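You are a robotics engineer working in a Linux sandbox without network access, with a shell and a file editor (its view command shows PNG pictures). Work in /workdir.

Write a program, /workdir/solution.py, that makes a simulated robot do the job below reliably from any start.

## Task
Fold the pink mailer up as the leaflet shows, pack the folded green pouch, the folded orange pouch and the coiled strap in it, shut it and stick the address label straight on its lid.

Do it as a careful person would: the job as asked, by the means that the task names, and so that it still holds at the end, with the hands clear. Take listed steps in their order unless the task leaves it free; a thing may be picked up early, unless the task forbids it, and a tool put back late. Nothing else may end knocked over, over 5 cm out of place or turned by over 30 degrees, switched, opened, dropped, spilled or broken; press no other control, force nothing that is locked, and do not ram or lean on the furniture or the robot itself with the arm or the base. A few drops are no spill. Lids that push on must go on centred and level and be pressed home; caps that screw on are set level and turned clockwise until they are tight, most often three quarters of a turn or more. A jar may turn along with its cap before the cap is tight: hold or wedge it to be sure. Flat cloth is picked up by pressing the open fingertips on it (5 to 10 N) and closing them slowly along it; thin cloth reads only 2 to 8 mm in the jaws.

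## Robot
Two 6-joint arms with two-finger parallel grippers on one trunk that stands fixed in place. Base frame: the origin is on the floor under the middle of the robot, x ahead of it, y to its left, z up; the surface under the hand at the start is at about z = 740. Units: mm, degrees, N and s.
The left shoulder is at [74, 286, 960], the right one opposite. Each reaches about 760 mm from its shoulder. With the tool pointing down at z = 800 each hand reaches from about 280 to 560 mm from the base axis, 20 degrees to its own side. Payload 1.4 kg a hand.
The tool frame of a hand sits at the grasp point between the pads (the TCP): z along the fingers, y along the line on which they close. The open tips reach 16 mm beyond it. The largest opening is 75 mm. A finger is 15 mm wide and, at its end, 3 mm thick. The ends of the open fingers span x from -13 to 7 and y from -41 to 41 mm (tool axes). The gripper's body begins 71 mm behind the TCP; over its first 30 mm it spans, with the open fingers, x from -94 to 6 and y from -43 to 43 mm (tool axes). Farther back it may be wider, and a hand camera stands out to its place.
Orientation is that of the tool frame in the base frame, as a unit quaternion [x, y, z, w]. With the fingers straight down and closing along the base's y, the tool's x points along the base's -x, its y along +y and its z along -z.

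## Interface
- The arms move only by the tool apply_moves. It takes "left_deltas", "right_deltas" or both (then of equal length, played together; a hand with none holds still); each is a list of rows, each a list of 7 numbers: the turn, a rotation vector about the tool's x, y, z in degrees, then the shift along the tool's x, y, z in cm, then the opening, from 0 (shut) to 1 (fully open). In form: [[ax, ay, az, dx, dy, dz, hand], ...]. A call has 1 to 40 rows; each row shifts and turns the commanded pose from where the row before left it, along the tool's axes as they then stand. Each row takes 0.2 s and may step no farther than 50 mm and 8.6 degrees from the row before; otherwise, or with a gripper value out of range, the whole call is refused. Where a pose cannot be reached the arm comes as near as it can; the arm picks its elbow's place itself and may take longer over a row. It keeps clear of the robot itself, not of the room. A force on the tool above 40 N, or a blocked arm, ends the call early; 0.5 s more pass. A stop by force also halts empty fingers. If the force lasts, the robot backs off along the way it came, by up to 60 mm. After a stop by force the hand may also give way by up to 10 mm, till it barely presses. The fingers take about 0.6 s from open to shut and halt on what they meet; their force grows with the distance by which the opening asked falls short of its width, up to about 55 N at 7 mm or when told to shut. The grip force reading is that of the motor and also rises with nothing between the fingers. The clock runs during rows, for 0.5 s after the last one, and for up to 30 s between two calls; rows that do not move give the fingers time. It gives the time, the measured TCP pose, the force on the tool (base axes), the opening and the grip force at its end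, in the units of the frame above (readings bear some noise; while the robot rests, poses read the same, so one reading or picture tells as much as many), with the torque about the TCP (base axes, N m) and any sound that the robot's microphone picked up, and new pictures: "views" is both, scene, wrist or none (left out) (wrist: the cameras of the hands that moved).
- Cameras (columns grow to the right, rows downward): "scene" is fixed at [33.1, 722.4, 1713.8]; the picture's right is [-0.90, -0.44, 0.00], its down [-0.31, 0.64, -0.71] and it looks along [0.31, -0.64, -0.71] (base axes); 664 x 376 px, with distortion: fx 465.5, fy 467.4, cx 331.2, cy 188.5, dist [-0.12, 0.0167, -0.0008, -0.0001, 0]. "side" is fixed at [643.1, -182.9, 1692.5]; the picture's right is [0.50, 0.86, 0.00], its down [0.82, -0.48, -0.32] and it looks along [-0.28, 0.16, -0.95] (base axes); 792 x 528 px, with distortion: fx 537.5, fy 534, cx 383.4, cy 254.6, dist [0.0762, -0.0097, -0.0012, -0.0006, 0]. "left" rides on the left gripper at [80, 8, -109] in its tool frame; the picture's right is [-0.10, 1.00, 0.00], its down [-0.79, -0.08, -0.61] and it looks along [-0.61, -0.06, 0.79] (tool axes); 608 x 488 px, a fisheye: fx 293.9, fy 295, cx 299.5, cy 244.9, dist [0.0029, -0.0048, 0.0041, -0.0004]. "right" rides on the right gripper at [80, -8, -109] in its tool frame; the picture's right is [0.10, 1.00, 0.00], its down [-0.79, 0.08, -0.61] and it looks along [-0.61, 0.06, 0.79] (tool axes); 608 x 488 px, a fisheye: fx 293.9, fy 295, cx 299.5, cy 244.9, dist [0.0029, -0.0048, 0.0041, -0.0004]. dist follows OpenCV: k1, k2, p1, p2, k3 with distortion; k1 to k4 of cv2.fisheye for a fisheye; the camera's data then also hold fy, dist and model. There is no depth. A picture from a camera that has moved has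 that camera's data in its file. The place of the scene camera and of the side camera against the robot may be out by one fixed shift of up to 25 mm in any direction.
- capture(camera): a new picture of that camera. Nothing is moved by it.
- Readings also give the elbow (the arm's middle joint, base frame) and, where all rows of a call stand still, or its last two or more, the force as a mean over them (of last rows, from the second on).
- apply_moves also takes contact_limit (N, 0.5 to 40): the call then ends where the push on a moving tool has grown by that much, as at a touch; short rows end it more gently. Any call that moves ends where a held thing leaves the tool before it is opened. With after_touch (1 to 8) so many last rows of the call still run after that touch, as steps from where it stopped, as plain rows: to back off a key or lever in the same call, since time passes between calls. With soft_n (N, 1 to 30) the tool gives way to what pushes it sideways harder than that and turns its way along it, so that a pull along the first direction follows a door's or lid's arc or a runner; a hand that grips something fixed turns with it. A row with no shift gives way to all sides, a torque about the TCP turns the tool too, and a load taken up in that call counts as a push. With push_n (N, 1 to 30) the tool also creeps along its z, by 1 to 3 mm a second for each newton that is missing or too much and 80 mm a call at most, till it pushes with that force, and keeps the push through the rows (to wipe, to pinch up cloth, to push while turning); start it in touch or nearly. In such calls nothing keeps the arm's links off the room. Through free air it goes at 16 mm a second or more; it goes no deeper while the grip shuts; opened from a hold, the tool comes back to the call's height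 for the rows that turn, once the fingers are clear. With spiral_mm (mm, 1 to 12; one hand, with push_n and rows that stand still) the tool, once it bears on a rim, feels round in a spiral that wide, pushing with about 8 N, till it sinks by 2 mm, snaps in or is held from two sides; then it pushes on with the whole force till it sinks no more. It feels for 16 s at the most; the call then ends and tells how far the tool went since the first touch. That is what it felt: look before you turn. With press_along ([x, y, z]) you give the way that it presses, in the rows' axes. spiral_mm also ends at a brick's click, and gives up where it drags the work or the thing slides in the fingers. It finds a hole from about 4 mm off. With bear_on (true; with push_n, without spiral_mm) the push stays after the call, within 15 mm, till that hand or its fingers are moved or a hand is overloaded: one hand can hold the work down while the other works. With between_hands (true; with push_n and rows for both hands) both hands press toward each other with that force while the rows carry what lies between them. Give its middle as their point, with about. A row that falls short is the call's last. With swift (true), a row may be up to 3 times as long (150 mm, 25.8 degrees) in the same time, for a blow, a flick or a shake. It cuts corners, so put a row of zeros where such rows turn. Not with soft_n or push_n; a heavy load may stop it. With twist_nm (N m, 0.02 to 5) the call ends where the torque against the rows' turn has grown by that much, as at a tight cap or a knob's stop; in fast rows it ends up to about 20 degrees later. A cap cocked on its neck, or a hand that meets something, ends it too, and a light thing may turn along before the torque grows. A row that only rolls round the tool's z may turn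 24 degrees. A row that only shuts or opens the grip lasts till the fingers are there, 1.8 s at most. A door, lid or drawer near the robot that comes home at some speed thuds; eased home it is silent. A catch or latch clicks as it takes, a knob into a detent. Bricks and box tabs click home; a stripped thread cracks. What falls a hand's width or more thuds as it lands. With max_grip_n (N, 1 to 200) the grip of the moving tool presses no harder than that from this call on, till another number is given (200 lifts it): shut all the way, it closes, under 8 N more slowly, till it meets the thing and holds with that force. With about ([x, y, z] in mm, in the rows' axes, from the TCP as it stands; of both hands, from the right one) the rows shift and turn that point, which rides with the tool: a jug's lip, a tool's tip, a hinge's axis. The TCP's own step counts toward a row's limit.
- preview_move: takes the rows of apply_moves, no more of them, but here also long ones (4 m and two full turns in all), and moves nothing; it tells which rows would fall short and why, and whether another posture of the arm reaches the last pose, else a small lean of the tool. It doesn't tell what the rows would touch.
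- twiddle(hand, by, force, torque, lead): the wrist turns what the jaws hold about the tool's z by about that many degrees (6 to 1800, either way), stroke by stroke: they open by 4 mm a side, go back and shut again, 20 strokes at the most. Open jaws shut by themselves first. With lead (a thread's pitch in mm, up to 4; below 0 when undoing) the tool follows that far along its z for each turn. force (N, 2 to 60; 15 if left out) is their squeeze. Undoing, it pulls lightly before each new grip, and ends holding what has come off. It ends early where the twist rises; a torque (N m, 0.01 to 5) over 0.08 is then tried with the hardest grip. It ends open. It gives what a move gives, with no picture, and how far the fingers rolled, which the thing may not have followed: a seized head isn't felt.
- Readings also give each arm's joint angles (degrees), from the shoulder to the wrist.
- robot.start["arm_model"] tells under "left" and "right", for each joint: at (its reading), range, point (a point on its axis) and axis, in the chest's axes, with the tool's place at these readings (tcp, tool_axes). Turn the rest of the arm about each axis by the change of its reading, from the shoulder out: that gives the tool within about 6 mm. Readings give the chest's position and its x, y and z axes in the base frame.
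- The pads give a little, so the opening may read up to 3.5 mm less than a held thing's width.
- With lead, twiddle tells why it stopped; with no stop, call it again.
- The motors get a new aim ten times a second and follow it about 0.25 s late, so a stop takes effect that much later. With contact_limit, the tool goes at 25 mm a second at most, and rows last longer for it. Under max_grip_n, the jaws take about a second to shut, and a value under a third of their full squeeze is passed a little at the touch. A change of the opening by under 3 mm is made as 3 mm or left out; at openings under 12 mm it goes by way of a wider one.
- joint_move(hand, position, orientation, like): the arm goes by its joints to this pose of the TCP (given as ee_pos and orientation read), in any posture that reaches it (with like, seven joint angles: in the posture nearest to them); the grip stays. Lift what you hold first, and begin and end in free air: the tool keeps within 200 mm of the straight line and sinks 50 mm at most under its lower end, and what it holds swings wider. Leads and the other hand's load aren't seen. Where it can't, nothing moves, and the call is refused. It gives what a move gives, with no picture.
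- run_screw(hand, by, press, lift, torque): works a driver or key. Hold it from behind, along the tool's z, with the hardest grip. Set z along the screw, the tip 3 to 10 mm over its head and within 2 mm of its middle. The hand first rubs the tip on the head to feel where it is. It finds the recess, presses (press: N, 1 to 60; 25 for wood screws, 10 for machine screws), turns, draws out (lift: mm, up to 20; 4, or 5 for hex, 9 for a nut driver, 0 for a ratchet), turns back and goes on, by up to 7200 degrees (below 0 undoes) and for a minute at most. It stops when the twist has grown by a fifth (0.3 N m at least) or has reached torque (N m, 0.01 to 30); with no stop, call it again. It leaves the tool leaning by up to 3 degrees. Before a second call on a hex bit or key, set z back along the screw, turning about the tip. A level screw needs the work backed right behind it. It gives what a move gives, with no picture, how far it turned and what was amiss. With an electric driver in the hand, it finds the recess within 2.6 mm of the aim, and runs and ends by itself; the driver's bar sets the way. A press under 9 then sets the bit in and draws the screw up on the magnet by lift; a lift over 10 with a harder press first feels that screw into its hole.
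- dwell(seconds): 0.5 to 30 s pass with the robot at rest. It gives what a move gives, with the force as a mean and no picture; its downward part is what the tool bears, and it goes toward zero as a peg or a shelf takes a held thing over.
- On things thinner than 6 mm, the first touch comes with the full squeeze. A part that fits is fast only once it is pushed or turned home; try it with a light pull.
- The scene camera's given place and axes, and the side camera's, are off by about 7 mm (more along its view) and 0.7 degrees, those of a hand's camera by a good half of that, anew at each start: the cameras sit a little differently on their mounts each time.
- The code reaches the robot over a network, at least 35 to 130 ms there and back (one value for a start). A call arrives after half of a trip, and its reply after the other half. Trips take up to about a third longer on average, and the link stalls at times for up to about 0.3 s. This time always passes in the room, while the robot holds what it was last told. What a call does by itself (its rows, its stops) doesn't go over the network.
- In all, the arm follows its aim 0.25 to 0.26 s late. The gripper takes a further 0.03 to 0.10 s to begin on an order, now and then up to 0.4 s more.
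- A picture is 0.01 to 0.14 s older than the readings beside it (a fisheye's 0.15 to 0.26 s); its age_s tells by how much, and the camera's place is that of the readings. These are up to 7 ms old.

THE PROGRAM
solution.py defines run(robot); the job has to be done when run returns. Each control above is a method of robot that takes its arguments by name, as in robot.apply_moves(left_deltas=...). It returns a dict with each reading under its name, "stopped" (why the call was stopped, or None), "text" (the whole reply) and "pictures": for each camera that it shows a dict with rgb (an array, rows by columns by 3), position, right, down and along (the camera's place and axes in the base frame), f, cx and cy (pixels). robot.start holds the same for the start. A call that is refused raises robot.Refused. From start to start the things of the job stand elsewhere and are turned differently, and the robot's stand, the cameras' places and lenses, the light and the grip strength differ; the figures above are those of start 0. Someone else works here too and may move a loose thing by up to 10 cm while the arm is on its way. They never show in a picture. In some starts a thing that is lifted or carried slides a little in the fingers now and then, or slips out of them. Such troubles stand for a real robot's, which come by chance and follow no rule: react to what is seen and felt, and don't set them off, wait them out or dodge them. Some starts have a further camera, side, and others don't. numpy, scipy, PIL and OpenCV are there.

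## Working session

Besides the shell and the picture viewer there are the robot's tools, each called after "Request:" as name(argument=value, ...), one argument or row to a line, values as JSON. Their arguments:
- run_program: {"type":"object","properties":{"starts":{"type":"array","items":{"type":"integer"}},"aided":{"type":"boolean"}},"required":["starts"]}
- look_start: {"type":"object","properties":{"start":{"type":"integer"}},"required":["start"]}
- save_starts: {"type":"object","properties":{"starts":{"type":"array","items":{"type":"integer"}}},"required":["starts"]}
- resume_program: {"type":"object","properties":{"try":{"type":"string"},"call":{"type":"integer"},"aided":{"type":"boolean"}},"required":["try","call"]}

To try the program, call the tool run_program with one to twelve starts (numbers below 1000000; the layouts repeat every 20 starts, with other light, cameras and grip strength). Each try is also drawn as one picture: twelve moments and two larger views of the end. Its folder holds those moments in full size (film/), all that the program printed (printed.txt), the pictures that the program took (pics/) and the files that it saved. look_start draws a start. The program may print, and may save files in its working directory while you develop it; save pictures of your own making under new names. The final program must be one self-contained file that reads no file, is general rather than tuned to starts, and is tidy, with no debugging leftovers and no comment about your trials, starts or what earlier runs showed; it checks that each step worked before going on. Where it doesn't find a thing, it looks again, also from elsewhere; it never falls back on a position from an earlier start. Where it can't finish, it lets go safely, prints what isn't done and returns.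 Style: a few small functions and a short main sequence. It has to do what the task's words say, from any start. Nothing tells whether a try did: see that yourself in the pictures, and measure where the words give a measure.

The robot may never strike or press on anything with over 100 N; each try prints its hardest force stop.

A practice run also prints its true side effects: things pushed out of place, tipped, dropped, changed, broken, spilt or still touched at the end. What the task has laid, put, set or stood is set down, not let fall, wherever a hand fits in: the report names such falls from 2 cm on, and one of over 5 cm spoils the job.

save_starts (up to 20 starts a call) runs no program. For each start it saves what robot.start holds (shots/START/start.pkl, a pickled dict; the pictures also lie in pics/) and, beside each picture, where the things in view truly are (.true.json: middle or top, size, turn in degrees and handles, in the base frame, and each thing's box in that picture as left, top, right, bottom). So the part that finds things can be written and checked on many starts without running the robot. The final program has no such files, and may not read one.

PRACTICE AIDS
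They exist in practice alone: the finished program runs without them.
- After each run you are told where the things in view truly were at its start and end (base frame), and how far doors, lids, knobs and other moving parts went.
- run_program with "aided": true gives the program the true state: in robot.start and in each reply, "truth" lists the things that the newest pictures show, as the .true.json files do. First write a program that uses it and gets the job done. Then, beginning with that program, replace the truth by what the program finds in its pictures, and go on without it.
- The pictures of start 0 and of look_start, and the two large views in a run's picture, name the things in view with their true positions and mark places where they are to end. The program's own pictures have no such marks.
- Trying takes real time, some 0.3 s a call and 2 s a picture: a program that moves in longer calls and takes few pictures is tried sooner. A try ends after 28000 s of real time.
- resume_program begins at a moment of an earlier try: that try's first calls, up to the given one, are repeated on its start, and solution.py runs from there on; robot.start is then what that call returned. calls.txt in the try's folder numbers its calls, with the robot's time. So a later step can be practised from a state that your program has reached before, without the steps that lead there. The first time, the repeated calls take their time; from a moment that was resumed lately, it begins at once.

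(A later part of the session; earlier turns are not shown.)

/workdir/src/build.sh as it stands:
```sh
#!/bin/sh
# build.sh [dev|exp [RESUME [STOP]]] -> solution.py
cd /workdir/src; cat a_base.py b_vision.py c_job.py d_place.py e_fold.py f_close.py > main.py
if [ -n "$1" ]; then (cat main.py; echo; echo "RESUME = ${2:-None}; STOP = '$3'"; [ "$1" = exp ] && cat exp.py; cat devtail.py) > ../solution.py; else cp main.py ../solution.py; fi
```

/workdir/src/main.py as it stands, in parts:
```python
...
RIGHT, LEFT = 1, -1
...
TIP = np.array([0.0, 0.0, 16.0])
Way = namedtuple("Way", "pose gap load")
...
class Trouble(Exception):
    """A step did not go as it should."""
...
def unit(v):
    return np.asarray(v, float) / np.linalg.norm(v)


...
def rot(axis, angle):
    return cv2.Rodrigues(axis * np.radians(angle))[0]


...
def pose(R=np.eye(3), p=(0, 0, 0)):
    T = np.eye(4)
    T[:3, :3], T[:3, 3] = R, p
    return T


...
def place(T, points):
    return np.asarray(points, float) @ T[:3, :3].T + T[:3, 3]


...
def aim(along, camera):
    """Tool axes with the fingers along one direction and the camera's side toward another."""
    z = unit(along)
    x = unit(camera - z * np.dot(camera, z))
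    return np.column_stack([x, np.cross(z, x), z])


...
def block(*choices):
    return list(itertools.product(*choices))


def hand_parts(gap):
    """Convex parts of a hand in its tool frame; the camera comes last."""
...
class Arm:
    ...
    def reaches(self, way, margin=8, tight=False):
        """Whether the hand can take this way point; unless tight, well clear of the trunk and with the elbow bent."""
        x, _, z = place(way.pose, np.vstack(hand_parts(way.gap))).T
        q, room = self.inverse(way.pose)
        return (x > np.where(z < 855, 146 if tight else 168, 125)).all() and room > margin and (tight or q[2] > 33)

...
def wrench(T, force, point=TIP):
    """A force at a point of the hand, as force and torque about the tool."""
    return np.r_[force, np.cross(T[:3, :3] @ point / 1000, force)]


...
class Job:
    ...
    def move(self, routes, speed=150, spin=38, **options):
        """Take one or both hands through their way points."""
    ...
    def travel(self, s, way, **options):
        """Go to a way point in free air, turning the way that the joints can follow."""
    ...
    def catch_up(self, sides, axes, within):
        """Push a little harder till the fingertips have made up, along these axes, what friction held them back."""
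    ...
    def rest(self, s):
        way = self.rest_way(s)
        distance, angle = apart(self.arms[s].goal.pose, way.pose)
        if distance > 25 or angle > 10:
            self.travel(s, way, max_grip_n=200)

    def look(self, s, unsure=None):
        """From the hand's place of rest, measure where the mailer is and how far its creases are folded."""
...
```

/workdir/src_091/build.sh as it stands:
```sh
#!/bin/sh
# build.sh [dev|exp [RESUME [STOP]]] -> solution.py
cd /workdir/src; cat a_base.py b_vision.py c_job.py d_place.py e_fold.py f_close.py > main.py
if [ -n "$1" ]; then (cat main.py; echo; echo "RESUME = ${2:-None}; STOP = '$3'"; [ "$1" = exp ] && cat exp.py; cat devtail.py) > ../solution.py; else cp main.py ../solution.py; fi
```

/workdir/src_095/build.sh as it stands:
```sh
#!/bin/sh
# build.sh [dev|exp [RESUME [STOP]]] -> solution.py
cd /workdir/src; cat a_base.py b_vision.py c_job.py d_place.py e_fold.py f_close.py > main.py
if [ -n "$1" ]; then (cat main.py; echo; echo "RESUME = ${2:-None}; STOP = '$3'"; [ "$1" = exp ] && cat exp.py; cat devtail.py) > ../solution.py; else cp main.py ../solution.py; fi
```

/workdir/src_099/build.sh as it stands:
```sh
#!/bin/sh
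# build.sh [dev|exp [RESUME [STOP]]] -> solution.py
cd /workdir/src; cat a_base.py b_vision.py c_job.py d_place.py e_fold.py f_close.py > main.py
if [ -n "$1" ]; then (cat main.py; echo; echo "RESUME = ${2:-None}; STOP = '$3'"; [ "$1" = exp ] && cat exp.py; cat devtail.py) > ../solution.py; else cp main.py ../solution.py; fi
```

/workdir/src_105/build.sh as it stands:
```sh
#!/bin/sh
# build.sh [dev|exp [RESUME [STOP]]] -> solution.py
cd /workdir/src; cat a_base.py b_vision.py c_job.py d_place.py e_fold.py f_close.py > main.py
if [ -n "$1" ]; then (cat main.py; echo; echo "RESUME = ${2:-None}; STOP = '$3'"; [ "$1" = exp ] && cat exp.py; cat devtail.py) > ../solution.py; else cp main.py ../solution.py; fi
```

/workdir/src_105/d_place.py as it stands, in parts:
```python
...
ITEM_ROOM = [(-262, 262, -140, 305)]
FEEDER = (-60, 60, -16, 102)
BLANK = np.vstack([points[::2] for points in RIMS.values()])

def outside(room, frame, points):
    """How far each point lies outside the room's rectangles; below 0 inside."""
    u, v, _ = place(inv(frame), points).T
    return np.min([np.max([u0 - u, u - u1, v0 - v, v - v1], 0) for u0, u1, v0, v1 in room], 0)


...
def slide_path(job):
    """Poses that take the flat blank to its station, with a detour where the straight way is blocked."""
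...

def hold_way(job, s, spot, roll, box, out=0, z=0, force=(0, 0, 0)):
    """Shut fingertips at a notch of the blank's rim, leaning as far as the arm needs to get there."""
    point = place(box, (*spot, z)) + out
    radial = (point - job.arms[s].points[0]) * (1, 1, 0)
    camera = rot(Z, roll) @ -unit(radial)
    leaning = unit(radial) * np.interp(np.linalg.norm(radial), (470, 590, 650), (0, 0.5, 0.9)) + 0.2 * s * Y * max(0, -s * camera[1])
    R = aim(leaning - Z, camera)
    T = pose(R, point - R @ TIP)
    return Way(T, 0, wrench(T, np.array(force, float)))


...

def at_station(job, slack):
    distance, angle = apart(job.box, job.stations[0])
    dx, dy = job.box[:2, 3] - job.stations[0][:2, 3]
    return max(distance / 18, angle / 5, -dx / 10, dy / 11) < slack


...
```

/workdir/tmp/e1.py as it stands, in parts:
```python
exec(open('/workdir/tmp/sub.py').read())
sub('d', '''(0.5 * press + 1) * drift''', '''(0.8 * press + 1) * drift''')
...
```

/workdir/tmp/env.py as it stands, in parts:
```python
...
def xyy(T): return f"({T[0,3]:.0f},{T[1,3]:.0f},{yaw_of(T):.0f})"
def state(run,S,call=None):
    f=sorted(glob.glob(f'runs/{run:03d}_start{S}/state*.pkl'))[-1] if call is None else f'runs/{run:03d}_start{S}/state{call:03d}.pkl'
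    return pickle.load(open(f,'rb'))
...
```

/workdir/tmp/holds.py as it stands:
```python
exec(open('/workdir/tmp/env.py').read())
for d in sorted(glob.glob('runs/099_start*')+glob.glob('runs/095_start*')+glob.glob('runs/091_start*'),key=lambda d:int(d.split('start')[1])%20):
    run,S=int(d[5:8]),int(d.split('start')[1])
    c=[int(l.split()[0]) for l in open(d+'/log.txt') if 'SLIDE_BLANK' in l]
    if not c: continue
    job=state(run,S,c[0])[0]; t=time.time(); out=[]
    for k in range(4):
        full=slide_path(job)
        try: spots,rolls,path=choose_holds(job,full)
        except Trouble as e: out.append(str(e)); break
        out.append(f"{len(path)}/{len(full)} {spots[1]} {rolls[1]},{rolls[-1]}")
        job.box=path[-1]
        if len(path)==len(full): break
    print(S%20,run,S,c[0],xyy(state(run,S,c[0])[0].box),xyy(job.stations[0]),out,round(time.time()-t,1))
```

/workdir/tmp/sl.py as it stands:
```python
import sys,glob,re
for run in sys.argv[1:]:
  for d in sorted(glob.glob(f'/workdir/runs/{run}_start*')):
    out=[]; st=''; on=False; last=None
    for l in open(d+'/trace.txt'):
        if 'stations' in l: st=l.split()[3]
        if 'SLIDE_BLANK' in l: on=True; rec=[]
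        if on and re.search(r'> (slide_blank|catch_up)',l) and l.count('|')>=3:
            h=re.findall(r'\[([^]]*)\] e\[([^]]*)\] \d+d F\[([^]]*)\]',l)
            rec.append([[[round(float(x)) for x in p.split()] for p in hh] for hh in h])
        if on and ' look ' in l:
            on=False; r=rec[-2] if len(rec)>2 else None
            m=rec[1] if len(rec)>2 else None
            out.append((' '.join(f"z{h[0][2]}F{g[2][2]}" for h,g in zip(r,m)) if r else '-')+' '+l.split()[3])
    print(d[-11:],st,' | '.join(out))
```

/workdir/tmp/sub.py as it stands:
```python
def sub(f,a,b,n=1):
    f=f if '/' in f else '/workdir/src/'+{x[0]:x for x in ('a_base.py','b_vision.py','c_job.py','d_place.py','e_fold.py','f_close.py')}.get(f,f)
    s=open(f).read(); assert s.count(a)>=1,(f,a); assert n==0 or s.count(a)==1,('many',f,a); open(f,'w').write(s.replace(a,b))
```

```bash
cd /workdir && python - <<'E'
exec(open('/workdir/tmp/sub.py').read())
s=open('src/d_place.py').read()
a=s.index('def hold_way('); b=s.index('def at_station(')
new='''def hold_way(job, s, notch, roll, box, out=0, z=0, force=(0, 0, 0)):
    """Fingertips in a notch of the blank's rim, leaning as far as the arm needs to get there."""
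    point = place(box, (notch.u, notch.v, z)) + out
    radial = (point - job.arms[s].points[0]) * (1, 1, 0)
    camera = rot(Z, roll) @ -unit(radial)
    leaning = unit(radial) * np.interp(np.linalg.norm(radial), (470, 590, 650), (0, 0.5, 0.9)) + 0.2 * s * Y * max(0, -s * camera[1])
    R = aim(leaning - Z, camera)
    T = pose(R, point - R @ TIP)
    return Way(T, notch.gap, wrench(T, np.array(force, float)))


def hands_fit(job, ways):
    """Whether both hands reach their way points, clear of each other, the trunk and the label feeder."""
    right, left = (place(ways[s].pose, TIP) for s in (RIGHT, LEFT))
    hands = {s: place(way.pose, np.vstack(hand_parts(way.gap))) for s, way in ways.items()}
    if left[1] - right[1] < 125 or sum((s * hands[s] @ unit(right - left)).min() for s in ways) < 20:
        return False
    return all(outside([(-94, 20, -50, 50)], way.pose, job.table.feeder + FEEDER_HEIGHT * Z).min() > 22
               and hands[s][:, 0].min() > 185 and job.arms[s].reaches(way) for s, way in ways.items())


def choose_holds(job, path):
    """The notches that take the blank farthest, rolls that push with the fingers' straight side, and that part of the path."""
    def stretch(notches, rolls):
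        fits = (hands_fit(job, {s: hold_way(job, s, notches[s], rolls[s], box) for s in notches}) for box in path)
        return len(list(itertools.takewhile(bool, fits)))

    def facing(rolls):
        ends = [[hold_way(job, s, notches[s], rolls[s], box).pose for box in (path[0], path[-1])] for s in notches]
        return sum((a + b)[:3, 0] @ unit((b - a)[:3, 3]) for a, b in ends)

    options = [{RIGHT: a, LEFT: b} for a, b in block(*[range(-90, 91, 30)] * 2)]
    notches = max(({RIGHT: a, LEFT: b} for pair in NOTCHES for a, b in (pair, pair[::-1])),
                  key=lambda notches: max(stretch(notches, rolls) for rolls in options))
    rolls = max(options, key=lambda rolls: (stretch(notches, rolls), facing(rolls)))
    if stretch(notches, rolls) < 2:
        raise Trouble("no hold on the blank is within reach")
    return notches, rolls, path[:stretch(notches, rolls)]


def slide_blank(job):
    """Set the fingertips in two opposite notches and slide the blank along its path as far as they can."""
    notches, rolls, path = choose_holds(job, slide_path(job))
    spots = {s: np.array([notch.u, notch.v, 0]) for s, notch in notches.items()}

    def both(*steps):
        def way(s, box, out, z, press=0, squeeze=0, before=None):
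            inward = box[:3, :3] @ unit(spots[-s] - spots[s])
            drift = np.zeros(3) if before is None else place(box, spots[s]) - place(before, spots[s])
            force = squeeze * inward - press * Z + (0.5 * press + 1) * drift / (np.linalg.norm(drift) + 2)
            return hold_way(job, s, notches[s], rolls[s], box, -out * inward, z, force)
        return {s: [way(s, *step) for step in steps] for s in spots}

    for s, (way,) in both((path[0], 15, 100)).items():
        job.travel(s, way)
    job.move(both((path[0], 15, 15)))
    job.move(both((path[0], 15, 0), (path[0], 15, 0, 8), (path[0], 0, 0, 6, 3.5),
                  *[(box, 0, 0, 6, 1, before) for before, box in zip(path, path[1:])]), 50, 15)
    job.box = path[-1]
    job.catch_up(spots, X + Y, 8)
    job.move(both((job.box, 0, 0, 5), (job.box, 6, 0, 2, -1), (job.box, 15, 6), (job.box, 15, 100)), 80)
    job.rest(LEFT)
    job.look(RIGHT)


'''
s=s[:a]+new+s[b:]
s=s.replace('''FEEDER = (-60, 60, -16, 102)
''','''FEEDER, FEEDER_HEIGHT = (-60, 60, -16, 102), 75
Notch = namedtuple("Notch", "u v gap")
NOTCHES = [(Notch(116, 126, 14), Notch(-116, 126, 14))] + [(Notch(0, -111, 0), Notch(u, 226, 0)) for u in (86, -86)]
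''')
open('src/d_place.py','w').write(s)
E
sed -i "s/glob.glob('runs\/099_start\*')+glob.glob('runs\/095_start\*')+glob.glob('runs\/091_start\*')/glob.glob('runs\/105_start*')+glob.glob('runs\/099_start*')+glob.glob('runs\/095_start*')/; s/{spots\[1\]}/{tuple(spots[1])}/" tmp/holds.py; python tmp/holds.py | cut -c1-170 | awk '!s[$1]++'; sh src/build.sh dev None fold_walls
```

```text
0 105 80 103 (313,16,-102) (335,-150,-90) ['no hold on the blank is within reach'] 0.2
1 99 61 78 (388,24,-81) (335,-60,-90) ['5/5 (116, 126, 14) 30,90'] 0.8
2 99 62 91 (381,56,-88) (315,-50,-90) ['7/7 (116, 126, 14) 30,0'] 0.7
3 105 83 102 (323,187,-99) (335,0,-90) ['9/9 (116, 126, 14) 60,90'] 1.8
4 105 84 92 (448,58,-77) (375,0,-90) ['5/5 (116, 126, 14) 30,0'] 0.9
5 105 85 106 (417,-109,19) (335,-120,-90) ['11/17 (0, -111, 0) -90,-90', '7/7 (116, 126, 14) 30,-90'] 2.3
6 105 86 105 (344,94,-86) (335,0,-90) ['5/5 (116, 126, 14) 60,60'] 0.9
7 105 87 106 (364,88,-69) (335,0,-90) ['5/5 (116, 126, 14) 30,90'] 1.1
8 99 48 103 (268,80,-107) (295,-70,-90) ['no hold on the blank is within reach'] 0.2
9 99 69 107 (301,208,-95) (335,-10,-90) ['10/10 (116, 126, 14) 60,0'] 1.1
10 105 90 109 (305,69,-99) (335,-60,-90) ['7/7 (116, 126, 14) 90,0'] 0.7
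11 105 91 94 (442,43,-70) (375,-20,-90) ['5/5 (116, 126, 14) 30,60'] 1.1
12 99 72 81 (342,41,-83) (335,-40,-90) ['5/5 (116, 126, 14) 60,0'] 0.6
13 105 93 102 (319,48,-49) (255,0,-90) ['7/7 (116, 126, 14) 30,90'] 1.4
14 99 74 118 (413,186,-71) (335,0,-90) ['10/10 (116, 126, 14) 30,90'] 1.9
15 99 55 104 (383,92,-77) (335,0,-90) ['6/6 (116, 126, 14) 30,90'] 1.2
16 99 76 103 (347,88,-102) (325,-50,-90) ['7/7 (116, 126, 14) 60,0'] 0.7
17 105 97 90 (431,71,-81) (335,0,-90) ['6/6 (116, 126, 14) 0,60'] 1.4
18 105 98 106 (231,203,-102) (335,-10,-90) ['11/11 (116, 126, 14) 90,0'] 1.0
19 105 99 105 (386,161,-99) (335,-10,-90) ['3/9 (86, 226, 0) 60,-30', '7/7 (116, 126, 14) 60,-60'] 1.1
```

```bash
cd /workdir && grep -h -o '"name": "label feeder"[^}]*' shots/0/pics/*scene*.true.json | head -1; grep -h -o '"name": "address label"[^}]*' shots/0/pics/*scene*.true.json | head -1; python - <<'E'
exec(open('/workdir/tmp/env.py').read())
for run,S,c in ((105,80,103),(99,48,103),(105,99,105),(105,90,109),(99,62,91),(105,85,106)):
    job=state(run,S,c)[0]; path=slide_path(job)
    print(S,xyy(job.things['label']),[ (r,round(min(outside([(-94,7,-43,43)],hold_way(job,LEFT,Notch(-116,126,14),r,box).pose,job.table.feeder+75*Z).min() for box in path))) for r in range(-90,91,30)])
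E
```

```text
"name": "address label", "centre": [503.0, 215.0, 815.0], "size": [60.0, 80.0, 0.0], "yaw": -86.0, "tilt": 0, "foot_top_z": [815.0, 816.0], "box": [231, 247, 272, 277]
80 (496,209,-88) [(-90, 30), (-60, 19), (-30, 1), (0, 0), (30, -3), (60, -30), (90, -42)]
48 (430,265,-84) [(-90, 25), (-60, 24), (-30, 8), (0, 3), (30, 3), (60, -24), (90, -40)]
99 (508,345,-54) [(-90, 10), (-60, 9), (-30, -1), (0, -6), (30, -15), (60, -35), (90, -40)]
90 (441,345,-123) [(-90, 64), (-60, 41), (-30, 28), (0, 38), (30, 21), (60, -10), (90, -8)]
62 (565,306,-88) [(-90, 58), (-60, 32), (-30, 32), (0, 33), (30, 7), (60, -11), (90, -14)]
85 (407,272,-103) [(-90, 99), (-60, 124), (-30, 80), (0, 81), (30, 103), (60, 48), (90, 42)]
```

```bash
cd /workdir && python - <<'E'
exec(open('/workdir/tmp/sub.py').read())
sub('d',"outside([(-94, 20, -50, 50)], way.pose, job.table.feeder + FEEDER_HEIGHT * Z).min() > 22","outside([(-94, 7, -38, 38)], way.pose, job.table.feeder + FEEDER_HEIGHT * Z).min() > 20")
sub('d',"NOTCHES = [(Notch(116, 126, 14), Notch(-116, 126, 14))] + [(Notch(0, -111, 0), Notch(u, 226, 0)) for u in (86, -86)]",
"""NOTCHES = [(Notch(116, 126, 14), Notch(-116, 126, 14)), (Notch(116, 126, 14), Notch(-103, 122, 0)),
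           (Notch(0, -111, 0), Notch(86, 226, 0)), (Notch(0, -111, 0), Notch(-86, 226, 0))]""")
E
python tmp/holds.py | cut -c1-170 | awk '!s[$1]++'; sh src/build.sh dev None fold_walls
```

```text
0 105 80 103 (313,16,-102) (335,-150,-90) ['8/8 (116, 126, 14) 90,-90'] 0.7
1 99 61 78 (388,24,-81) (335,-60,-90) ['5/5 (116, 126, 14) 30,90'] 1.2
2 99 62 91 (381,56,-88) (315,-50,-90) ['7/7 (116, 126, 14) 30,0'] 1.3
3 105 83 102 (323,187,-99) (335,0,-90) ['9/9 (116, 126, 14) 60,90'] 2.5
4 105 84 92 (448,58,-77) (375,0,-90) ['5/5 (116, 126, 14) 30,90'] 2.0
5 105 85 106 (417,-109,19) (335,-120,-90) ['13/17 (0, -111, 0) 30,-30', '5/5 (116, 126, 14) 30,90'] 2.9
6 105 86 105 (344,94,-86) (335,0,-90) ['5/5 (116, 126, 14) 60,90'] 1.7
7 105 87 106 (364,88,-69) (335,0,-90) ['5/5 (116, 126, 14) 30,90'] 1.8
8 99 48 103 (268,80,-107) (295,-70,-90) ['8/8 (116, 126, 14) 90,-90'] 1.2
9 99 69 107 (301,208,-95) (335,-10,-90) ['10/10 (116, 126, 14) 60,30'] 2.6
10 105 90 109 (305,69,-99) (335,-60,-90) ['7/7 (116, 126, 14) 90,30'] 1.9
11 105 91 94 (442,43,-70) (375,-20,-90) ['5/5 (116, 126, 14) 30,90'] 2.2
12 99 72 81 (342,41,-83) (335,-40,-90) ['5/5 (116, 126, 14) 60,30'] 1.3
13 105 93 102 (319,48,-49) (255,0,-90) ['7/7 (116, 126, 14) 30,90'] 2.3
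14 99 74 118 (413,186,-71) (335,0,-90) ['10/10 (116, 126, 14) 30,90'] 3.7
15 99 55 104 (383,92,-77) (335,0,-90) ['6/6 (116, 126, 14) 30,90'] 2.2
16 99 76 103 (347,88,-102) (325,-50,-90) ['7/7 (116, 126, 14) 60,30'] 1.9
17 105 97 90 (431,71,-81) (335,0,-90) ['6/6 (116, 126, 14) 0,60'] 2.6
18 105 98 106 (231,203,-102) (335,-10,-90) ['11/11 (116, 126, 14) 90,0'] 2.3
19 105 99 105 (386,161,-99) (335,-10,-90) ['9/9 (116, 126, 14) 60,-90'] 0.8
```

Request:
run_program(
  starts=[80,99,83,85,88,91,90],
  aided=true,
)

```text
start 80: the program ran to its end; ended at 297 s after 208 calls; force stops 0; side effects: none; picture: runs/106_start80/film.png
truly, at the start (base frame, mm): pink mailer middle [322.0, 18.0, 741.0], turned -101.0 degrees; folded green pouch middle [537.0, -334.0, 749.0], turned -61.0 degrees; pink mailer inside top [326.0, 17.0, 743.0], turned -101.0 degrees; folded orange pouch middle [294.0, -346.0, 749.0], turned -180.0 degrees; coiled strap middle [521.0, -231.0, 749.0], turned 83.0 degrees; address label middle [503.0, 215.0, 815.0], turned -86.0 degrees; pink mailer front wall middle [237.0, 35.0, 741.0], turned to 0.0 degrees (shut 90.0, open 0.0); pink mailer left front ear middle [260.0, 150.0, 741.0], turned to -0.0 degrees (shut 90.0, open 0.0); pink mailer left outer wall middle [346.0, 142.0, 741.0], turned to -0.0 degrees (shut 90.0, open 0.0); pink mailer right front ear middle [215.0, -81.0, 741.0], turned to -0.0 degrees (shut 90.0, open 0.0); pink mailer back wall middle [407.0, 1.0, 741.0], turned to -0.0 degrees (shut 90.0, open 0.0); pink mailer left wall top middle [353.0, 175.0, 741.0], turned to 0.0 degrees (shut 90.0, open 0.0); pink mailer right outer wall middle [297.0, -106.0, 741.0], turned to -0.0 degrees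 (shut 90.0, open 0.0); pink mailer left back ear middle [429.0, 116.0, 741.0], turned to 0.0 degrees (shut 90.0, open 0.0); pink mailer left inner wall middle [359.0, 208.0, 741.0], turned to 0.0 degrees (shut 90.0, open 0.0); pink mailer right wall top middle [291.0, -139.0, 741.0], turned to 0.0 degrees (shut 90.0, open 0.0)
truly, at the end (base frame, mm): pink mailer middle [336.0, -132.0, 742.0], turned -90.0 degrees; folded green pouch middle [480.0, -470.0, 749.0], turned 8.0 degrees; pink mailer inside top [340.0, -132.0, 743.0], turned -90.0 degrees; folded orange pouch middle [358.0, -468.0, 749.0], turned -179.0 degrees; coiled strap middle [435.0, -572.0, 749.0], turned 96.0 degrees; address label middle [503.0, 215.0, 815.0], turned -86.0 degrees; pink mailer right inner wall middle [336.0, -325.0, 742.0], turned to 0.0 degrees (shut 90.0, open 0.0); pink mailer left inner wall middle [336.0, 62.0, 742.0], turned to 0.0 degrees (shut 90.0, open 0.0); pink mailer right wall top middle [336.0, -292.0, 742.0], turned to 0.0 degrees (shut 90.0, open 0.0); pink mailer left wall top middle [336.0, 29.0, 742.0], turned to 0.0 degrees (shut 90.0, open 0.0); pink mailer right outer wall middle [336.0, -258.0, 742.0], turned to -0.0 degrees (shut 90.0, open 0.0); pink mailer left outer wall middle [336.0, -5.0, 742.0], turned to -0.0 degrees (shut 90.0, open 0.0); pink mailer left front ear middle [250.0, -14.0, 742.0], turned to 0.0 degrees (shut 90.0, open 0.0); pink mailer right front ear middle [250.0, -249.0, 742.0], turned to 0.0 degrees (shut 90.0, open 0.0); pink mailer right back ear middle [421.0, -249.0, 742.0], turned to 0.1 degrees (shut 90.0, open 0.0); pink mailer left back ear middle [422.0, -14.0, 742.0], turned to 0.0 degrees (shut 90.0, open 0.0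)
truly, parts that move: pink mailer front wall turns from 90 (shut) to 0 (open) degrees: 0 at the start, 0 to 0 on the way, -0 at the end; pink mailer left front ear turns from 90 (shut) to 0 (open) degrees: -0 at the start, -0 to -0 on the way, 0 at the end; pink mailer left outer wall turns from 90 (shut) to 0 (open) degrees: -0 at the start, -0 to -0 on the way, -0 at the end; pink mailer right front ear turns from 90 (shut) to 0 (open) degrees: -0 at the start, -0 to -0 on the way, 0 at the end; pink mailer back wall turns from 90 (shut) to 0 (open) degrees: -0 at the start, -0 to -0 on the way, -0 at the end; pink mailer left wall top turns from 90 (shut) to 0 (open) degrees: 0 at the start, 0 to 0 on the way, 0 at the end; pink mailer right outer wall turns from 90 (shut) to 0 (open) degrees: -0 at the start, -0 to -0 on the way, -0 at the end; pink mailer left back ear turns from 90 (shut) to 0 (open) degrees: 0 at the start, 0 to 0.1 on the way, 0 at the end
Stopped: dev stop. Not done: fold walls, fold sides, pack, close mailer, label mailer, check lid.

start 99: the program ran to its end; ended at 271 s after 183 calls; force stops 0; side effects: none; picture: runs/106_start99/film.png
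truly, at the start (base frame, mm): pink mailer middle [395.0, 160.0, 741.0], turned -99.0 degrees; folded green pouch middle [588.0, -133.0, 749.0], turned -104.0 degrees; pink mailer inside top [399.0, 159.0, 743.0], turned -99.0 degrees; folded orange pouch middle [592.0, -265.0, 749.0], turned 10.0 degrees; coiled strap middle [493.0, -86.0, 749.0], turned 62.0 degrees; address label middle [516.0, 347.0, 815.0], turned -54.0 degrees; pink mailer front wall middle [309.0, 174.0, 741.0], turned to 0.0 degrees (shut 90.0, open 0.0); pink mailer left front ear middle [329.0, 289.0, 741.0], turned to -0.0 degrees (shut 90.0, open 0.0); pink mailer left outer wall middle [415.0, 285.0, 741.0], turned to -0.0 degrees (shut 90.0, open 0.0); pink mailer back wall middle [481.0, 146.0, 741.0], turned to -0.0 degrees (shut 90.0, open 0.0); pink mailer right front ear middle [291.0, 58.0, 741.0], turned to -0.0 degrees (shut 90.0, open 0.0); pink mailer left wall top middle [420.0, 318.0, 741.0], turned to 0.0 degrees (shut 90.0, open 0.0); pink mailer right outer wall middle [374.0, 35.0, 741.0], turned to -0.0 degrees (shut 90.0, open 0.0); pink mailer left back ear middle [498.0, 262.0, 741.0], turned to 0.0 degrees (shut 90.0, open 0.0); pink mailer left inner wall middle [426.0, 351.0, 741.0], turned to 0.0 degrees (shut 90.0, open 0.0); pink mailer right wall top middle [369.0, 2.0, 741.0], turned to 0.0 degrees (shut 90.0, open 0.0)
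truly, at the end (base frame, mm): pink mailer middle [342.0, -12.0, 742.0], turned -91.0 degrees; folded green pouch middle [413.0, -350.0, 749.0], turned -159.0 degrees; pink mailer inside top [346.0, -12.0, 743.0], turned -91.0 degrees; folded orange pouch middle [523.0, -344.0, 749.0], turned 27.0 degrees; coiled strap middle [473.0, -441.0, 749.0], turned 72.0 degrees; address label middle [516.0, 347.0, 815.0], turned -54.0 degrees; pink mailer right inner wall middle [338.0, -205.0, 742.0], turned to 0.1 degrees (shut 90.0, open 0.0); pink mailer left inner wall middle [347.0, 182.0, 742.0], turned to 0.2 degrees (shut 90.0, open 0.0); pink mailer right wall top middle [339.0, -172.0, 742.0], turned to 0.1 degrees (shut 90.0, open 0.0); pink mailer left wall top middle [346.0, 149.0, 742.0], turned to 0.1 degrees (shut 90.0, open 0.0); pink mailer right outer wall middle [339.0, -138.0, 742.0], turned to -0.0 degrees (shut 90.0, open 0.0); pink mailer left outer wall middle [346.0, 115.0, 742.0], turned to 0.0 degrees (shut 90.0, open 0.0); pink mailer left front ear middle [260.0, 108.0, 742.0], turned to 0.8 degrees (shut 90.0, open 0.0); pink mailer right front ear middle [254.0, -127.0, 742.0], turned to -0.0 degrees (shut 90.0, open 0.0); pink mailer right back ear middle [425.0, -131.0, 742.0], turned to -0.0 degrees (shut 90.0, open 0.0); pink mailer left back ear middle [431.0, 104.0, 742.0], turned to 0.0 degrees (shut 90.0, open 0.0)
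truly, parts that move: pink mailer front wall turns from 90 (shut) to 0 (open) degrees: 0 at the start, 0 to 0.7 on the way, 0.7 at the end; pink mailer left front ear turns from 90 (shut) to 0 (open) degrees: -0 at the start, -0 to 0.8 on the way, 0.8 at the end; pink mailer left outer wall turns from 90 (shut) to 0 (open) degrees: -0 at the start, -0 to -0 on the way, 0 at the end; pink mailer back wall turns from 90 (shut) to 0 (open) degrees: -0 at the start, -0 to -0 on the way, -0 at the end; pink mailer right front ear turns from 90 (shut) to 0 (open) degrees: -0 at the start, -0 to -0 on the way, -0 at the end; pink mailer left wall top turns from 90 (shut) to 0 (open) degrees: 0 at the start, 0 to 0.1 on the way, 0.1 at the end; pink mailer right outer wall turns from 90 (shut) to 0 (open) degrees: -0 at the start, -0 to 0.3 on the way, -0 at the end; pink mailer left back ear turns from 90 (shut) to 0 (open) degrees: 0 at the start, -0.9 to 1.3 on the way, 0 at the end
Stopped: dev stop. Not done: fold walls, fold sides, pack, close mailer, label mailer, check lid.

start 83: the program ran to its end; ended at 259 s after 188 calls; force stops 0; side effects: none; picture: runs/106_start83/film.png
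truly, at the start (base frame, mm): pink mailer middle [331.0, 190.0, 741.0], turned -98.0 degrees; folded green pouch middle [597.0, -19.0, 749.0], turned 33.0 degrees; pink mailer inside top [335.0, 189.0, 743.0], turned -98.0 degrees; folded orange pouch middle [414.0, -257.0, 749.0], turned 73.0 degrees; coiled strap middle [288.0, -168.0, 749.0], turned -82.0 degrees; address label middle [636.0, 461.0, 815.0], turned -56.0 degrees; pink mailer left outer wall middle [350.0, 315.0, 741.0], turned to -0.0 degrees (shut 90.0, open 0.0); pink mailer left wall top middle [355.0, 348.0, 741.0], turned to 0.0 degrees (shut 90.0, open 0.0); pink mailer left front ear middle [264.0, 318.0, 741.0], turned to -0.0 degrees (shut 90.0, open 0.0); pink mailer left back ear middle [433.0, 293.0, 741.0], turned to 0.0 degrees (shut 90.0, open 0.0); pink mailer left inner wall middle [360.0, 381.0, 741.0], turned to 0.0 degrees (shut 90.0, open 0.0); pink mailer front wall middle [245.0, 202.0, 741.0], turned to 0.0 degrees (shut 90.0, open 0.0); pink mailer back wall middle [417.0, 177.0, 741.0], turned to -0.0 degrees (shut 90.0, open 0.0); pink mailer left lid wing middle [518.0, 270.0, 741.0], turned to 0.0 degrees (shut 90.0, open 0.0); pink mailer lid middle [502.0, 164.0, 741.0], turned to -0.0 degrees (shut 90.0, open 0.0); pink mailer right outer wall middle [312.0, 64.0, 741.0], turned to -0.0 degrees (shut 90.0, open 0.0)
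truly, at the end (base frame, mm): pink mailer middle [346.0, 2.0, 742.0], turned -88.0 degrees; folded green pouch middle [518.0, -332.0, 749.0], turned 26.0 degrees; pink mailer inside top [350.0, 2.0, 743.0], turned -88.0 degrees; folded orange pouch middle [407.0, -320.0, 749.0], turned 28.0 degrees; coiled strap middle [292.0, -320.0, 749.0], turned -87.0 degrees; address label middle [636.0, 461.0, 815.0], turned -56.0 degrees; pink mailer left inner wall middle [340.0, 195.0, 742.0], turned to 0.0 degrees (shut 90.0, open 0.0); pink mailer right inner wall middle [352.0, -192.0, 742.0], turned to 0.0 degrees (shut 90.0, open 0.0); pink mailer left wall top middle [341.0, 162.0, 742.0], turned to 0.0 degrees (shut 90.0, open 0.0); pink mailer right wall top middle [351.0, -158.0, 742.0], turned to 0.0 degrees (shut 90.0, open 0.0); pink mailer right outer wall middle [350.0, -125.0, 742.0], turned to -0.0 degrees (shut 90.0, open 0.0); pink mailer left outer wall middle [342.0, 128.0, 742.0], turned to -0.0 degrees (shut 90.0, open 0.0); pink mailer right front ear middle [264.0, -118.0, 742.0], turned to 0.1 degrees (shut 90.0, open 0.0); pink mailer left front ear middle [256.0, 116.0, 742.0], turned to 0.0 degrees (shut 90.0, open 0.0); pink mailer left back ear middle [428.0, 122.0, 742.0], turned to 0.0 degrees (shut 90.0, open 0.0); pink mailer right back ear middle [435.0, -113.0, 742.0], turned to 0.3 degrees (shut 90.0, open 0.0)
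truly, parts that move: pink mailer left outer wall turns from 90 (shut) to 0 (open) degrees: -0 at the start, -0 to -0 on the way, -0 at the end; pink mailer left wall top turns from 90 (shut) to 0 (open) degrees: 0 at the start, 0 to 0 on the way, 0 at the end; pink mailer left front ear turns from 90 (shut) to 0 (open) degrees: -0 at the start, -0 to -0 on the way, 0 at the end; pink mailer left back ear turns from 90 (shut) to 0 (open) degrees: 0 at the start, 0 to 0.1 on the way, 0 at the end; pink mailer left inner wall turns from 90 (shut) to 0 (open) degrees: 0 at the start, 0 to 0 on the way, 0 at the end; pink mailer front wall turns from 90 (shut) to 0 (open) degrees: 0 at the start, 0 to 0 on the way, -0 at the end; pink mailer back wall turns from 90 (shut) to 0 (open) degrees: -0 at the start, -0 to -0 on the way, -0 at the end; pink mailer left lid wing turns from 90 (shut) to 0 (open) degrees: 0 at the start, 0 to 0 on the way, 0 at the end
Stopped: dev stop. Not done: fold walls, fold sides, pack, close mailer, label mailer, check lid.

start 85: the program ran to its end; ended at 323 s after 222 calls; force stops 0; side effects: none; picture: runs/106_start85/film.png
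truly, at the start (base frame, mm): pink mailer middle [429.0, -98.0, 741.0], turned 22.0 degrees; folded green pouch middle [445.0, -383.0, 749.0], turned -138.0 degrees; pink mailer inside top [428.0, -94.0, 743.0], turned 22.0 degrees; folded orange pouch middle [319.0, -340.0, 749.0], turned 15.0 degrees; coiled strap middle [621.0, -200.0, 749.0], turned 158.0 degrees; address label middle [398.0, 289.0, 815.0], turned -101.0 degrees; pink mailer left lid wing middle [266.0, 23.0, 741.0], turned to 0.0 degrees (shut 90.0, open 0.0); pink mailer left back ear middle [289.0, -62.0, 741.0], turned to 0.0 degrees (shut 90.0, open 0.0); pink mailer lid middle [365.0, 62.0, 741.0], turned to -0.0 degrees (shut 90.0, open 0.0); pink mailer back wall middle [397.0, -17.0, 741.0], turned to -0.0 degrees (shut 90.0, open 0.0); pink mailer tuck flap middle [335.0, 138.0, 741.0], turned to -0.0 degrees (shut 90.0, open 0.0); pink mailer left front ear middle [352.0, -221.0, 741.0], turned to -0.0 degrees (shut 90.0, open 0.0); pink mailer left outer wall middle [312.0, -145.0, 741.0], turned to -0.0 degrees (shut 90.0, open 0.0); pink mailer left wall top middle [281.0, -157.0, 741.0], turned to 0.0 degrees (shut 90.0, open 0.0); pink mailer left inner wall middle [250.0, -170.0, 741.0], turned to 0.0 degrees (shut 90.0, open 0.0); pink mailer front wall middle [462.0, -178.0, 741.0], turned to 0.0 degrees (shut 90.0, open 0.0)
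truly, at the end (base frame, mm): pink mailer middle [347.0, -105.0, 742.0], turned -87.0 degrees; folded green pouch middle [420.0, -443.0, 749.0], turned -173.0 degrees; pink mailer inside top [351.0, -105.0, 743.0], turned -87.0 degrees; folded orange pouch middle [368.0, -533.0, 749.0], turned -9.0 degrees; coiled strap middle [515.0, -477.0, 749.0], turned -176.0 degrees; address label middle [398.0, 289.0, 815.0], turned -101.0 degrees; pink mailer right inner wall middle [356.0, -298.0, 742.0], turned to 0.0 degrees (shut 90.0, open 0.0); pink mailer right wall top middle [355.0, -265.0, 742.0], turned to 0.0 degrees (shut 90.0, open 0.0); pink mailer left inner wall middle [338.0, 88.0, 742.0], turned to 0.0 degrees (shut 90.0, open 0.0); pink mailer left wall top middle [339.0, 55.0, 742.0], turned to 0.0 degrees (shut 90.0, open 0.0); pink mailer right outer wall middle [353.0, -231.0, 742.0], turned to -0.0 degrees (shut 90.0, open 0.0); pink mailer left outer wall middle [341.0, 21.0, 742.0], turned to -0.0 degrees (shut 90.0, open 0.0); pink mailer right front ear middle [267.0, -226.0, 742.0], turned to 0.0 degrees (shut 90.0, open 0.0); pink mailer left front ear middle [256.0, 8.0, 742.0], turned to 0.0 degrees (shut 90.0, open 0.0); pink mailer right back ear middle [438.0, -218.0, 742.0], turned to 0.0 degrees (shut 90.0, open 0.0); pink mailer left back ear middle [427.0, 16.0, 742.0], turned to 0.1 degrees (shut 90.0, open 0.0)
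truly, parts that move: pink mailer left lid wing turns from 90 (shut) to 0 (open) degrees: 0 at the start, 0 to 0.3 on the way, -0 at the end; pink mailer left back ear turns from 90 (shut) to 0 (open) degrees: 0 at the start, 0 to 0.1 on the way, 0.1 at the end; pink mailer lid turns from 90 (shut) to 0 (open) degrees: -0 at the start, -0 to 0.1 on the way, 0 at the end; pink mailer back wall turns from 90 (shut) to 0 (open) degrees: -0 at the start, -0 to -0 on the way, -0 at the end; pink mailer tuck flap turns from 90 (shut) to 0 (open) degrees: -0 at the start, -0 to 0.1 on the way, 0.1 at the end; pink mailer left front ear turns from 90 (shut) to 0 (open) degrees: -0 at the start, -0 to -0 on the way, 0 at the end; pink mailer left outer wall turns from 90 (shut) to 0 (open) degrees: -0 at the start, -0 to -0 on the way, -0 at the end; pink mailer left wall top turns from 90 (shut) to 0 (open) degrees: 0 at the start, 0 to 0 on the way, 0 at the end
Stopped: dev stop. Not done: fold walls, fold sides, pack, close mailer, label mailer, check lid.

start 88: the program ran to its end; ended at 256 s after 183 calls; force stops 0; side effects: none; picture: runs/106_start88/film.png
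truly, at the start (base frame, mm): pink mailer middle [270.0, 82.0, 741.0], turned -106.0 degrees; folded green pouch middle [364.0, -282.0, 749.0], turned 103.0 degrees; pink mailer inside top [274.0, 81.0, 743.0], turned -106.0 degrees; folded orange pouch middle [226.0, -296.0, 749.0], turned 157.0 degrees; coiled strap middle [231.0, -198.0, 749.0], turned -46.0 degrees; address label middle [428.0, 273.0, 815.0], turned -83.0 degrees; pink mailer back wall middle [354.0, 59.0, 741.0], turned to -0.0 degrees (shut 90.0, open 0.0); pink mailer left back ear middle [385.0, 172.0, 741.0], turned to 0.0 degrees (shut 90.0, open 0.0); pink mailer left outer wall middle [305.0, 204.0, 741.0], turned to -0.0 degrees (shut 90.0, open 0.0); pink mailer front wall middle [187.0, 106.0, 741.0], turned to 0.0 degrees (shut 90.0, open 0.0); pink mailer lid middle [436.0, 36.0, 741.0], turned to -0.0 degrees (shut 90.0, open 0.0); pink mailer left wall top middle [314.0, 237.0, 741.0], turned to 0.0 degrees (shut 90.0, open 0.0); pink mailer right back ear middle [321.0, -54.0, 741.0], turned to 0.0 degrees (shut 90.0, open 0.0); pink mailer left lid wing middle [466.0, 138.0, 741.0], turned to 0.0 degrees (shut 90.0, open 0.0); pink mailer right outer wall middle [236.0, -39.0, 741.0], turned to -0.0 degrees (shut 90.0, open 0.0); pink mailer left front ear middle [220.0, 219.0, 741.0], turned to -0.0 degrees (shut 90.0, open 0.0)
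truly, at the end (base frame, mm): pink mailer middle [292.0, -65.0, 742.0], turned -91.0 degrees; folded green pouch middle [465.0, -382.0, 749.0], turned -161.0 degrees; pink mailer inside top [296.0, -65.0, 743.0], turned -91.0 degrees; folded orange pouch middle [343.0, -381.0, 749.0], turned -138.0 degrees; coiled strap middle [346.0, -492.0, 749.0], turned -22.0 degrees; address label middle [428.0, 273.0, 815.0], turned -83.0 degrees; pink mailer right inner wall middle [288.0, -259.0, 742.0], turned to 0.0 degrees (shut 90.0, open 0.0); pink mailer left inner wall middle [297.0, 128.0, 742.0], turned to 0.0 degrees (shut 90.0, open 0.0); pink mailer right wall top middle [288.0, -226.0, 742.0], turned to 0.0 degrees (shut 90.0, open 0.0); pink mailer left wall top middle [296.0, 95.0, 742.0], turned to 0.0 degrees (shut 90.0, open 0.0); pink mailer right outer wall middle [289.0, -192.0, 742.0], turned to 0.0 degrees (shut 90.0, open 0.0); pink mailer left outer wall middle [295.0, 61.0, 742.0], turned to 0.0 degrees (shut 90.0, open 0.0); pink mailer right back ear middle [375.0, -185.0, 742.0], turned to 0.4 degrees (shut 90.0, open 0.0); pink mailer left front ear middle [209.0, 54.0, 742.0], turned to 0.0 degrees (shut 90.0, open 0.0); pink mailer right front ear middle [204.0, -181.0, 742.0], turned to 0.0 degrees (shut 90.0, open 0.0); pink mailer left back ear middle [380.0, 50.0, 742.0], turned to 0.0 degrees (shut 90.0, open 0.0)
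truly, parts that move: pink mailer back wall turns from 90 (shut) to 0 (open) degrees: -0 at the start, -0 to -0 on the way, -0 at the end; pink mailer left back ear turns from 90 (shut) to 0 (open) degrees: 0 at the start, 0 to 0 on the way, 0 at the end; pink mailer left outer wall turns from 90 (shut) to 0 (open) degrees: -0 at the start, -0 to -0 on the way, 0 at the end; pink mailer front wall turns from 90 (shut) to 0 (open) degrees: 0 at the start, 0 to 0 on the way, -0 at the end; pink mailer lid turns from 90 (shut) to 0 (open) degrees: -0 at the start, -0 to -0 on the way, 0 at the end; pink mailer left wall top turns from 90 (shut) to 0 (open) degrees: 0 at the start, 0 to 0 on the way, 0 at the end; pink mailer right back ear turns from 90 (shut) to 0 (open) degrees: 0 at the start, 0 to 0.4 on the way, 0.4 at the end; pink mailer left lid wing turns from 90 (shut) to 0 (open) degrees: 0 at the start, 0 to 0.1 on the way, 0 at the end
Stopped: dev stop. Not done: fold walls, fold sides, pack, close mailer, label mailer, check lid.

start 91: the program ran to its end; ended at 197 s after 148 calls; force stops 0; side effects: none; picture: runs/106_start91/film.png
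truly, at the start (base frame, mm): pink mailer middle [441.0, 37.0, 741.0], turned -71.0 degrees; folded green pouch middle [677.0, -193.0, 749.0], turned -27.0 degrees; pink mailer inside top [445.0, 39.0, 743.0], turned -71.0 degrees; folded orange pouch middle [480.0, -387.0, 749.0], turned -152.0 degrees; coiled strap middle [487.0, -268.0, 749.0], turned -118.0 degrees; address label middle [625.0, 338.0, 815.0], turned -78.0 degrees; pink mailer left front ear middle [321.0, 119.0, 741.0], turned to -0.0 degrees (shut 90.0, open 0.0); pink mailer front wall middle [359.0, 8.0, 741.0], turned to 0.0 degrees (shut 90.0, open 0.0); pink mailer left outer wall middle [399.0, 157.0, 741.0], turned to -0.0 degrees (shut 90.0, open 0.0); pink mailer left wall top middle [388.0, 189.0, 741.0], turned to 0.0 degrees (shut 90.0, open 0.0); pink mailer left inner wall middle [377.0, 220.0, 741.0], turned to 0.0 degrees (shut 90.0, open 0.0); pink mailer right front ear middle [399.0, -102.0, 741.0], turned to -0.0 degrees (shut 90.0, open 0.0); pink mailer left back ear middle [483.0, 177.0, 741.0], turned to 0.0 degrees (shut 90.0, open 0.0); pink mailer back wall middle [523.0, 66.0, 741.0], turned to -0.0 degrees (shut 90.0, open 0.0); pink mailer right outer wall middle [483.0, -82.0, 741.0], turned to -0.0 degrees (shut 90.0, open 0.0); pink mailer right wall top middle [494.0, -114.0, 741.0], turned to 0.0 degrees (shut 90.0, open 0.0)
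truly, at the end (base frame, mm): pink mailer middle [368.0, -31.0, 742.0], turned -91.0 degrees; folded green pouch middle [432.0, -484.0, 749.0], turned 4.0 degrees; pink mailer inside top [372.0, -31.0, 743.0], turned -91.0 degrees; folded orange pouch middle [480.0, -387.0, 749.0], turned -152.0 degrees; coiled strap middle [379.0, -347.0, 749.0], turned -76.0 degrees; address label middle [625.0, 338.0, 815.0], turned -78.0 degrees; pink mailer right inner wall middle [366.0, -225.0, 742.0], turned to 0.0 degrees (shut 90.0, open 0.0); pink mailer right wall top middle [366.0, -192.0, 742.0], turned to 0.0 degrees (shut 90.0, open 0.0); pink mailer left inner wall middle [371.0, 162.0, 742.0], turned to 0.0 degrees (shut 90.0, open 0.0); pink mailer right front ear middle [281.0, -147.0, 742.0], turned to 0.0 degrees (shut 90.0, open 0.0); pink mailer left wall top middle [370.0, 129.0, 742.0], turned to 0.0 degrees (shut 90.0, open 0.0); pink mailer left front ear middle [284.0, 87.0, 742.0], turned to 0.0 degrees (shut 90.0, open 0.0); pink mailer right outer wall middle [366.0, -158.0, 742.0], turned to 0.0 degrees (shut 90.0, open 0.0); pink mailer left outer wall middle [370.0, 95.0, 742.0], turned to 0.0 degrees (shut 90.0, open 0.0); pink mailer right back ear middle [452.0, -150.0, 742.0], turned to 0.0 degrees (shut 90.0, open 0.0); pink mailer left back ear middle [455.0, 85.0, 742.0], turned to 0.0 degrees (shut 90.0, open 0.0)
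truly, parts that move: pink mailer left front ear turns from 90 (shut) to 0 (open) degrees: -0 at the start, -0 to -0 on the way, 0 at the end; pink mailer front wall turns from 90 (shut) to 0 (open) degrees: 0 at the start, 0 to 0 on the way, -0 at the end; pink mailer left outer wall turns from 90 (shut) to 0 (open) degrees: -0 at the start, -0 to -0 on the way, 0 at the end; pink mailer left wall top turns from 90 (shut) to 0 (open) degrees: 0 at the start, 0 to 0 on the way, 0 at the end; pink mailer left inner wall turns from 90 (shut) to 0 (open) degrees: 0 at the start, 0 to 0 on the way, 0 at the end; pink mailer right front ear turns from 90 (shut) to 0 (open) degrees: -0 at the start, -0 to -0 on the way, 0 at the end; pink mailer left back ear turns from 90 (shut) to 0 (open) degrees: 0 at the start, 0 to 0 on the way, 0 at the end; pink mailer back wall turns from 90 (shut) to 0 (open) degrees: -0 at the start, -0 to -0 on the way, -0 at the end
Stopped: dev stop. Not done: fold walls, fold sides, pack, close mailer, label mailer, check lid.

start 90: the program ran to its end; ended at 235 s after 169 calls; force stops 0; side effects: none; picture: runs/106_start90/film.png
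truly, at the start (base frame, mm): pink mailer middle [313.0, 71.0, 741.0], turned -98.0 degrees; folded green pouch middle [635.0, -221.0, 749.0], turned 103.0 degrees; pink mailer inside top [317.0, 70.0, 743.0], turned -98.0 degrees; folded orange pouch middle [494.0, -282.0, 749.0], turned -168.0 degrees; coiled strap middle [522.0, -165.0, 749.0], turned -100.0 degrees; address label middle [445.0, 348.0, 815.0], turned -122.0 degrees; pink mailer left outer wall middle [331.0, 196.0, 741.0], turned to -0.0 degrees (shut 90.0, open 0.0); pink mailer left back ear middle [414.0, 175.0, 741.0], turned to 0.0 degrees (shut 90.0, open 0.0); pink mailer left wall top middle [336.0, 229.0, 741.0], turned to 0.0 degrees (shut 90.0, open 0.0); pink mailer left inner wall middle [340.0, 262.0, 741.0], turned to 0.0 degrees (shut 90.0, open 0.0); pink mailer back wall middle [399.0, 58.0, 741.0], turned to -0.0 degrees (shut 90.0, open 0.0); pink mailer left front ear middle [245.0, 199.0, 741.0], turned to -0.0 degrees (shut 90.0, open 0.0); pink mailer left lid wing middle [499.0, 152.0, 741.0], turned to 0.0 degrees (shut 90.0, open 0.0); pink mailer front wall middle [227.0, 83.0, 741.0], turned to 0.0 degrees (shut 90.0, open 0.0); label feeder middle [482.0, 325.0, 777.0], turned -122.0 degrees; pink mailer lid middle [483.0, 46.0, 741.0], turned to -0.0 degrees (shut 90.0, open 0.0)
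truly, at the end (base frame, mm): pink mailer middle [347.0, -61.0, 742.0], turned -88.0 degrees; folded green pouch middle [400.0, -396.0, 749.0], turned -180.0 degrees; pink mailer inside top [351.0, -61.0, 743.0], turned -88.0 degrees; folded orange pouch middle [506.0, -380.0, 749.0], turned -159.0 degrees; coiled strap middle [462.0, -486.0, 749.0], turned -77.0 degrees; address label middle [445.0, 348.0, 815.0], turned -122.0 degrees; pink mailer right inner wall middle [353.0, -254.0, 742.0], turned to 0.0 degrees (shut 90.0, open 0.0); pink mailer right wall top middle [352.0, -221.0, 742.0], turned to 0.0 degrees (shut 90.0, open 0.0); pink mailer left inner wall middle [340.0, 133.0, 742.0], turned to 0.0 degrees (shut 90.0, open 0.0); pink mailer left wall top middle [342.0, 99.0, 742.0], turned to 0.0 degrees (shut 90.0, open 0.0); pink mailer right outer wall middle [351.0, -187.0, 742.0], turned to -0.0 degrees (shut 90.0, open 0.0); pink mailer left outer wall middle [343.0, 66.0, 742.0], turned to 0.0 degrees (shut 90.0, open 0.0); pink mailer right front ear middle [265.0, -181.0, 742.0], turned to 0.0 degrees (shut 90.0, open 0.0); pink mailer left front ear middle [257.0, 54.0, 742.0], turned to 0.0 degrees (shut 90.0, open 0.0); pink mailer right back ear middle [436.0, -175.0, 742.0], turned to 0.0 degrees (shut 90.0, open 0.0); pink mailer left back ear middle [429.0, 59.0, 742.0], turned to -0.0 degrees (shut 90.0, open 0.0)
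truly, parts that move: pink mailer left outer wall turns from 90 (shut) to 0 (open) degrees: -0 at the start, -0 to -0 on the way, 0 at the end; pink mailer left back ear turns from 90 (shut) to 0 (open) degrees: 0 at the start, 0 to 0 on the way, -0 at the end; pink mailer left wall top turns from 90 (shut) to 0 (open) degrees: 0 at the start, 0 to 0 on the way, 0 at the end; pink mailer left inner wall turns from 90 (shut) to 0 (open) degrees: 0 at the start, 0 to 0 on the way, 0 at the end; pink mailer back wall turns from 90 (shut) to 0 (open) degrees: -0 at the start, -0 to -0 on the way, -0 at the end; pink mailer left front ear turns from 90 (shut) to 0 (open) degrees: -0 at the start, -0 to -0 on the way, 0 at the end; pink mailer left lid wing turns from 90 (shut) to 0 (open) degrees: 0 at the start, 0 to 0.1 on the way, 0 at the end; pink mailer front wall turns from 90 (shut) to 0 (open) degrees: 0 at the start, 0 to 0 on the way, -0 at the end
Stopped: dev stop. Not done: fold walls, fold sides, pack, close mailer, label mailer, check lid.
```

```bash
cd /workdir && python tmp/sl.py 106
```

```text
106_start80 (335,-150,-90) z2F6 z2F8 (321,-119,-96) | z0F9 z3F11 (329,-110,-94) | z0F1 z1F3 (328,-130,-91) | z0F4 z1F7 (327,-129,-90) | z0F6 z0F1 (326,-134,-91)
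106_start83 (335,0,-90) z2F5 z-1F7 (322,13,-96) | z21F10 z2F5 (327,3,-98) | z0F9 z0F7 (336,-1,-89)
106_start85 (335,-120,-90) z0F3 z2F4 (357,-111,-62) | z-1F5 z4F15 (322,-110,-83) | z0F9 z4F11 (323,-105,-83) | z0F6 z0F14 (336,-114,-90)
106_start88 (295,-70,-90) z0F6 z4F6 (289,-14,-97) | z1F7 z0F4 (294,-57,-94) | z5F6 z0F9 (289,-69,-93)
106_start90 (335,-60,-90) z1F3 z0F7 (331,-37,-94) | z1F6 z0F6 (337,-63,-89)
106_start91 (375,-20,-90) z0F6 z-2F1 (371,-27,-90)
106_start99 (335,-10,-90) z-2F6 z2F5 (345,46,-99) | z-2F6 z-2F6 (344,6,-86) | z-2F8 z-1F6 (333,-9,-91)
```

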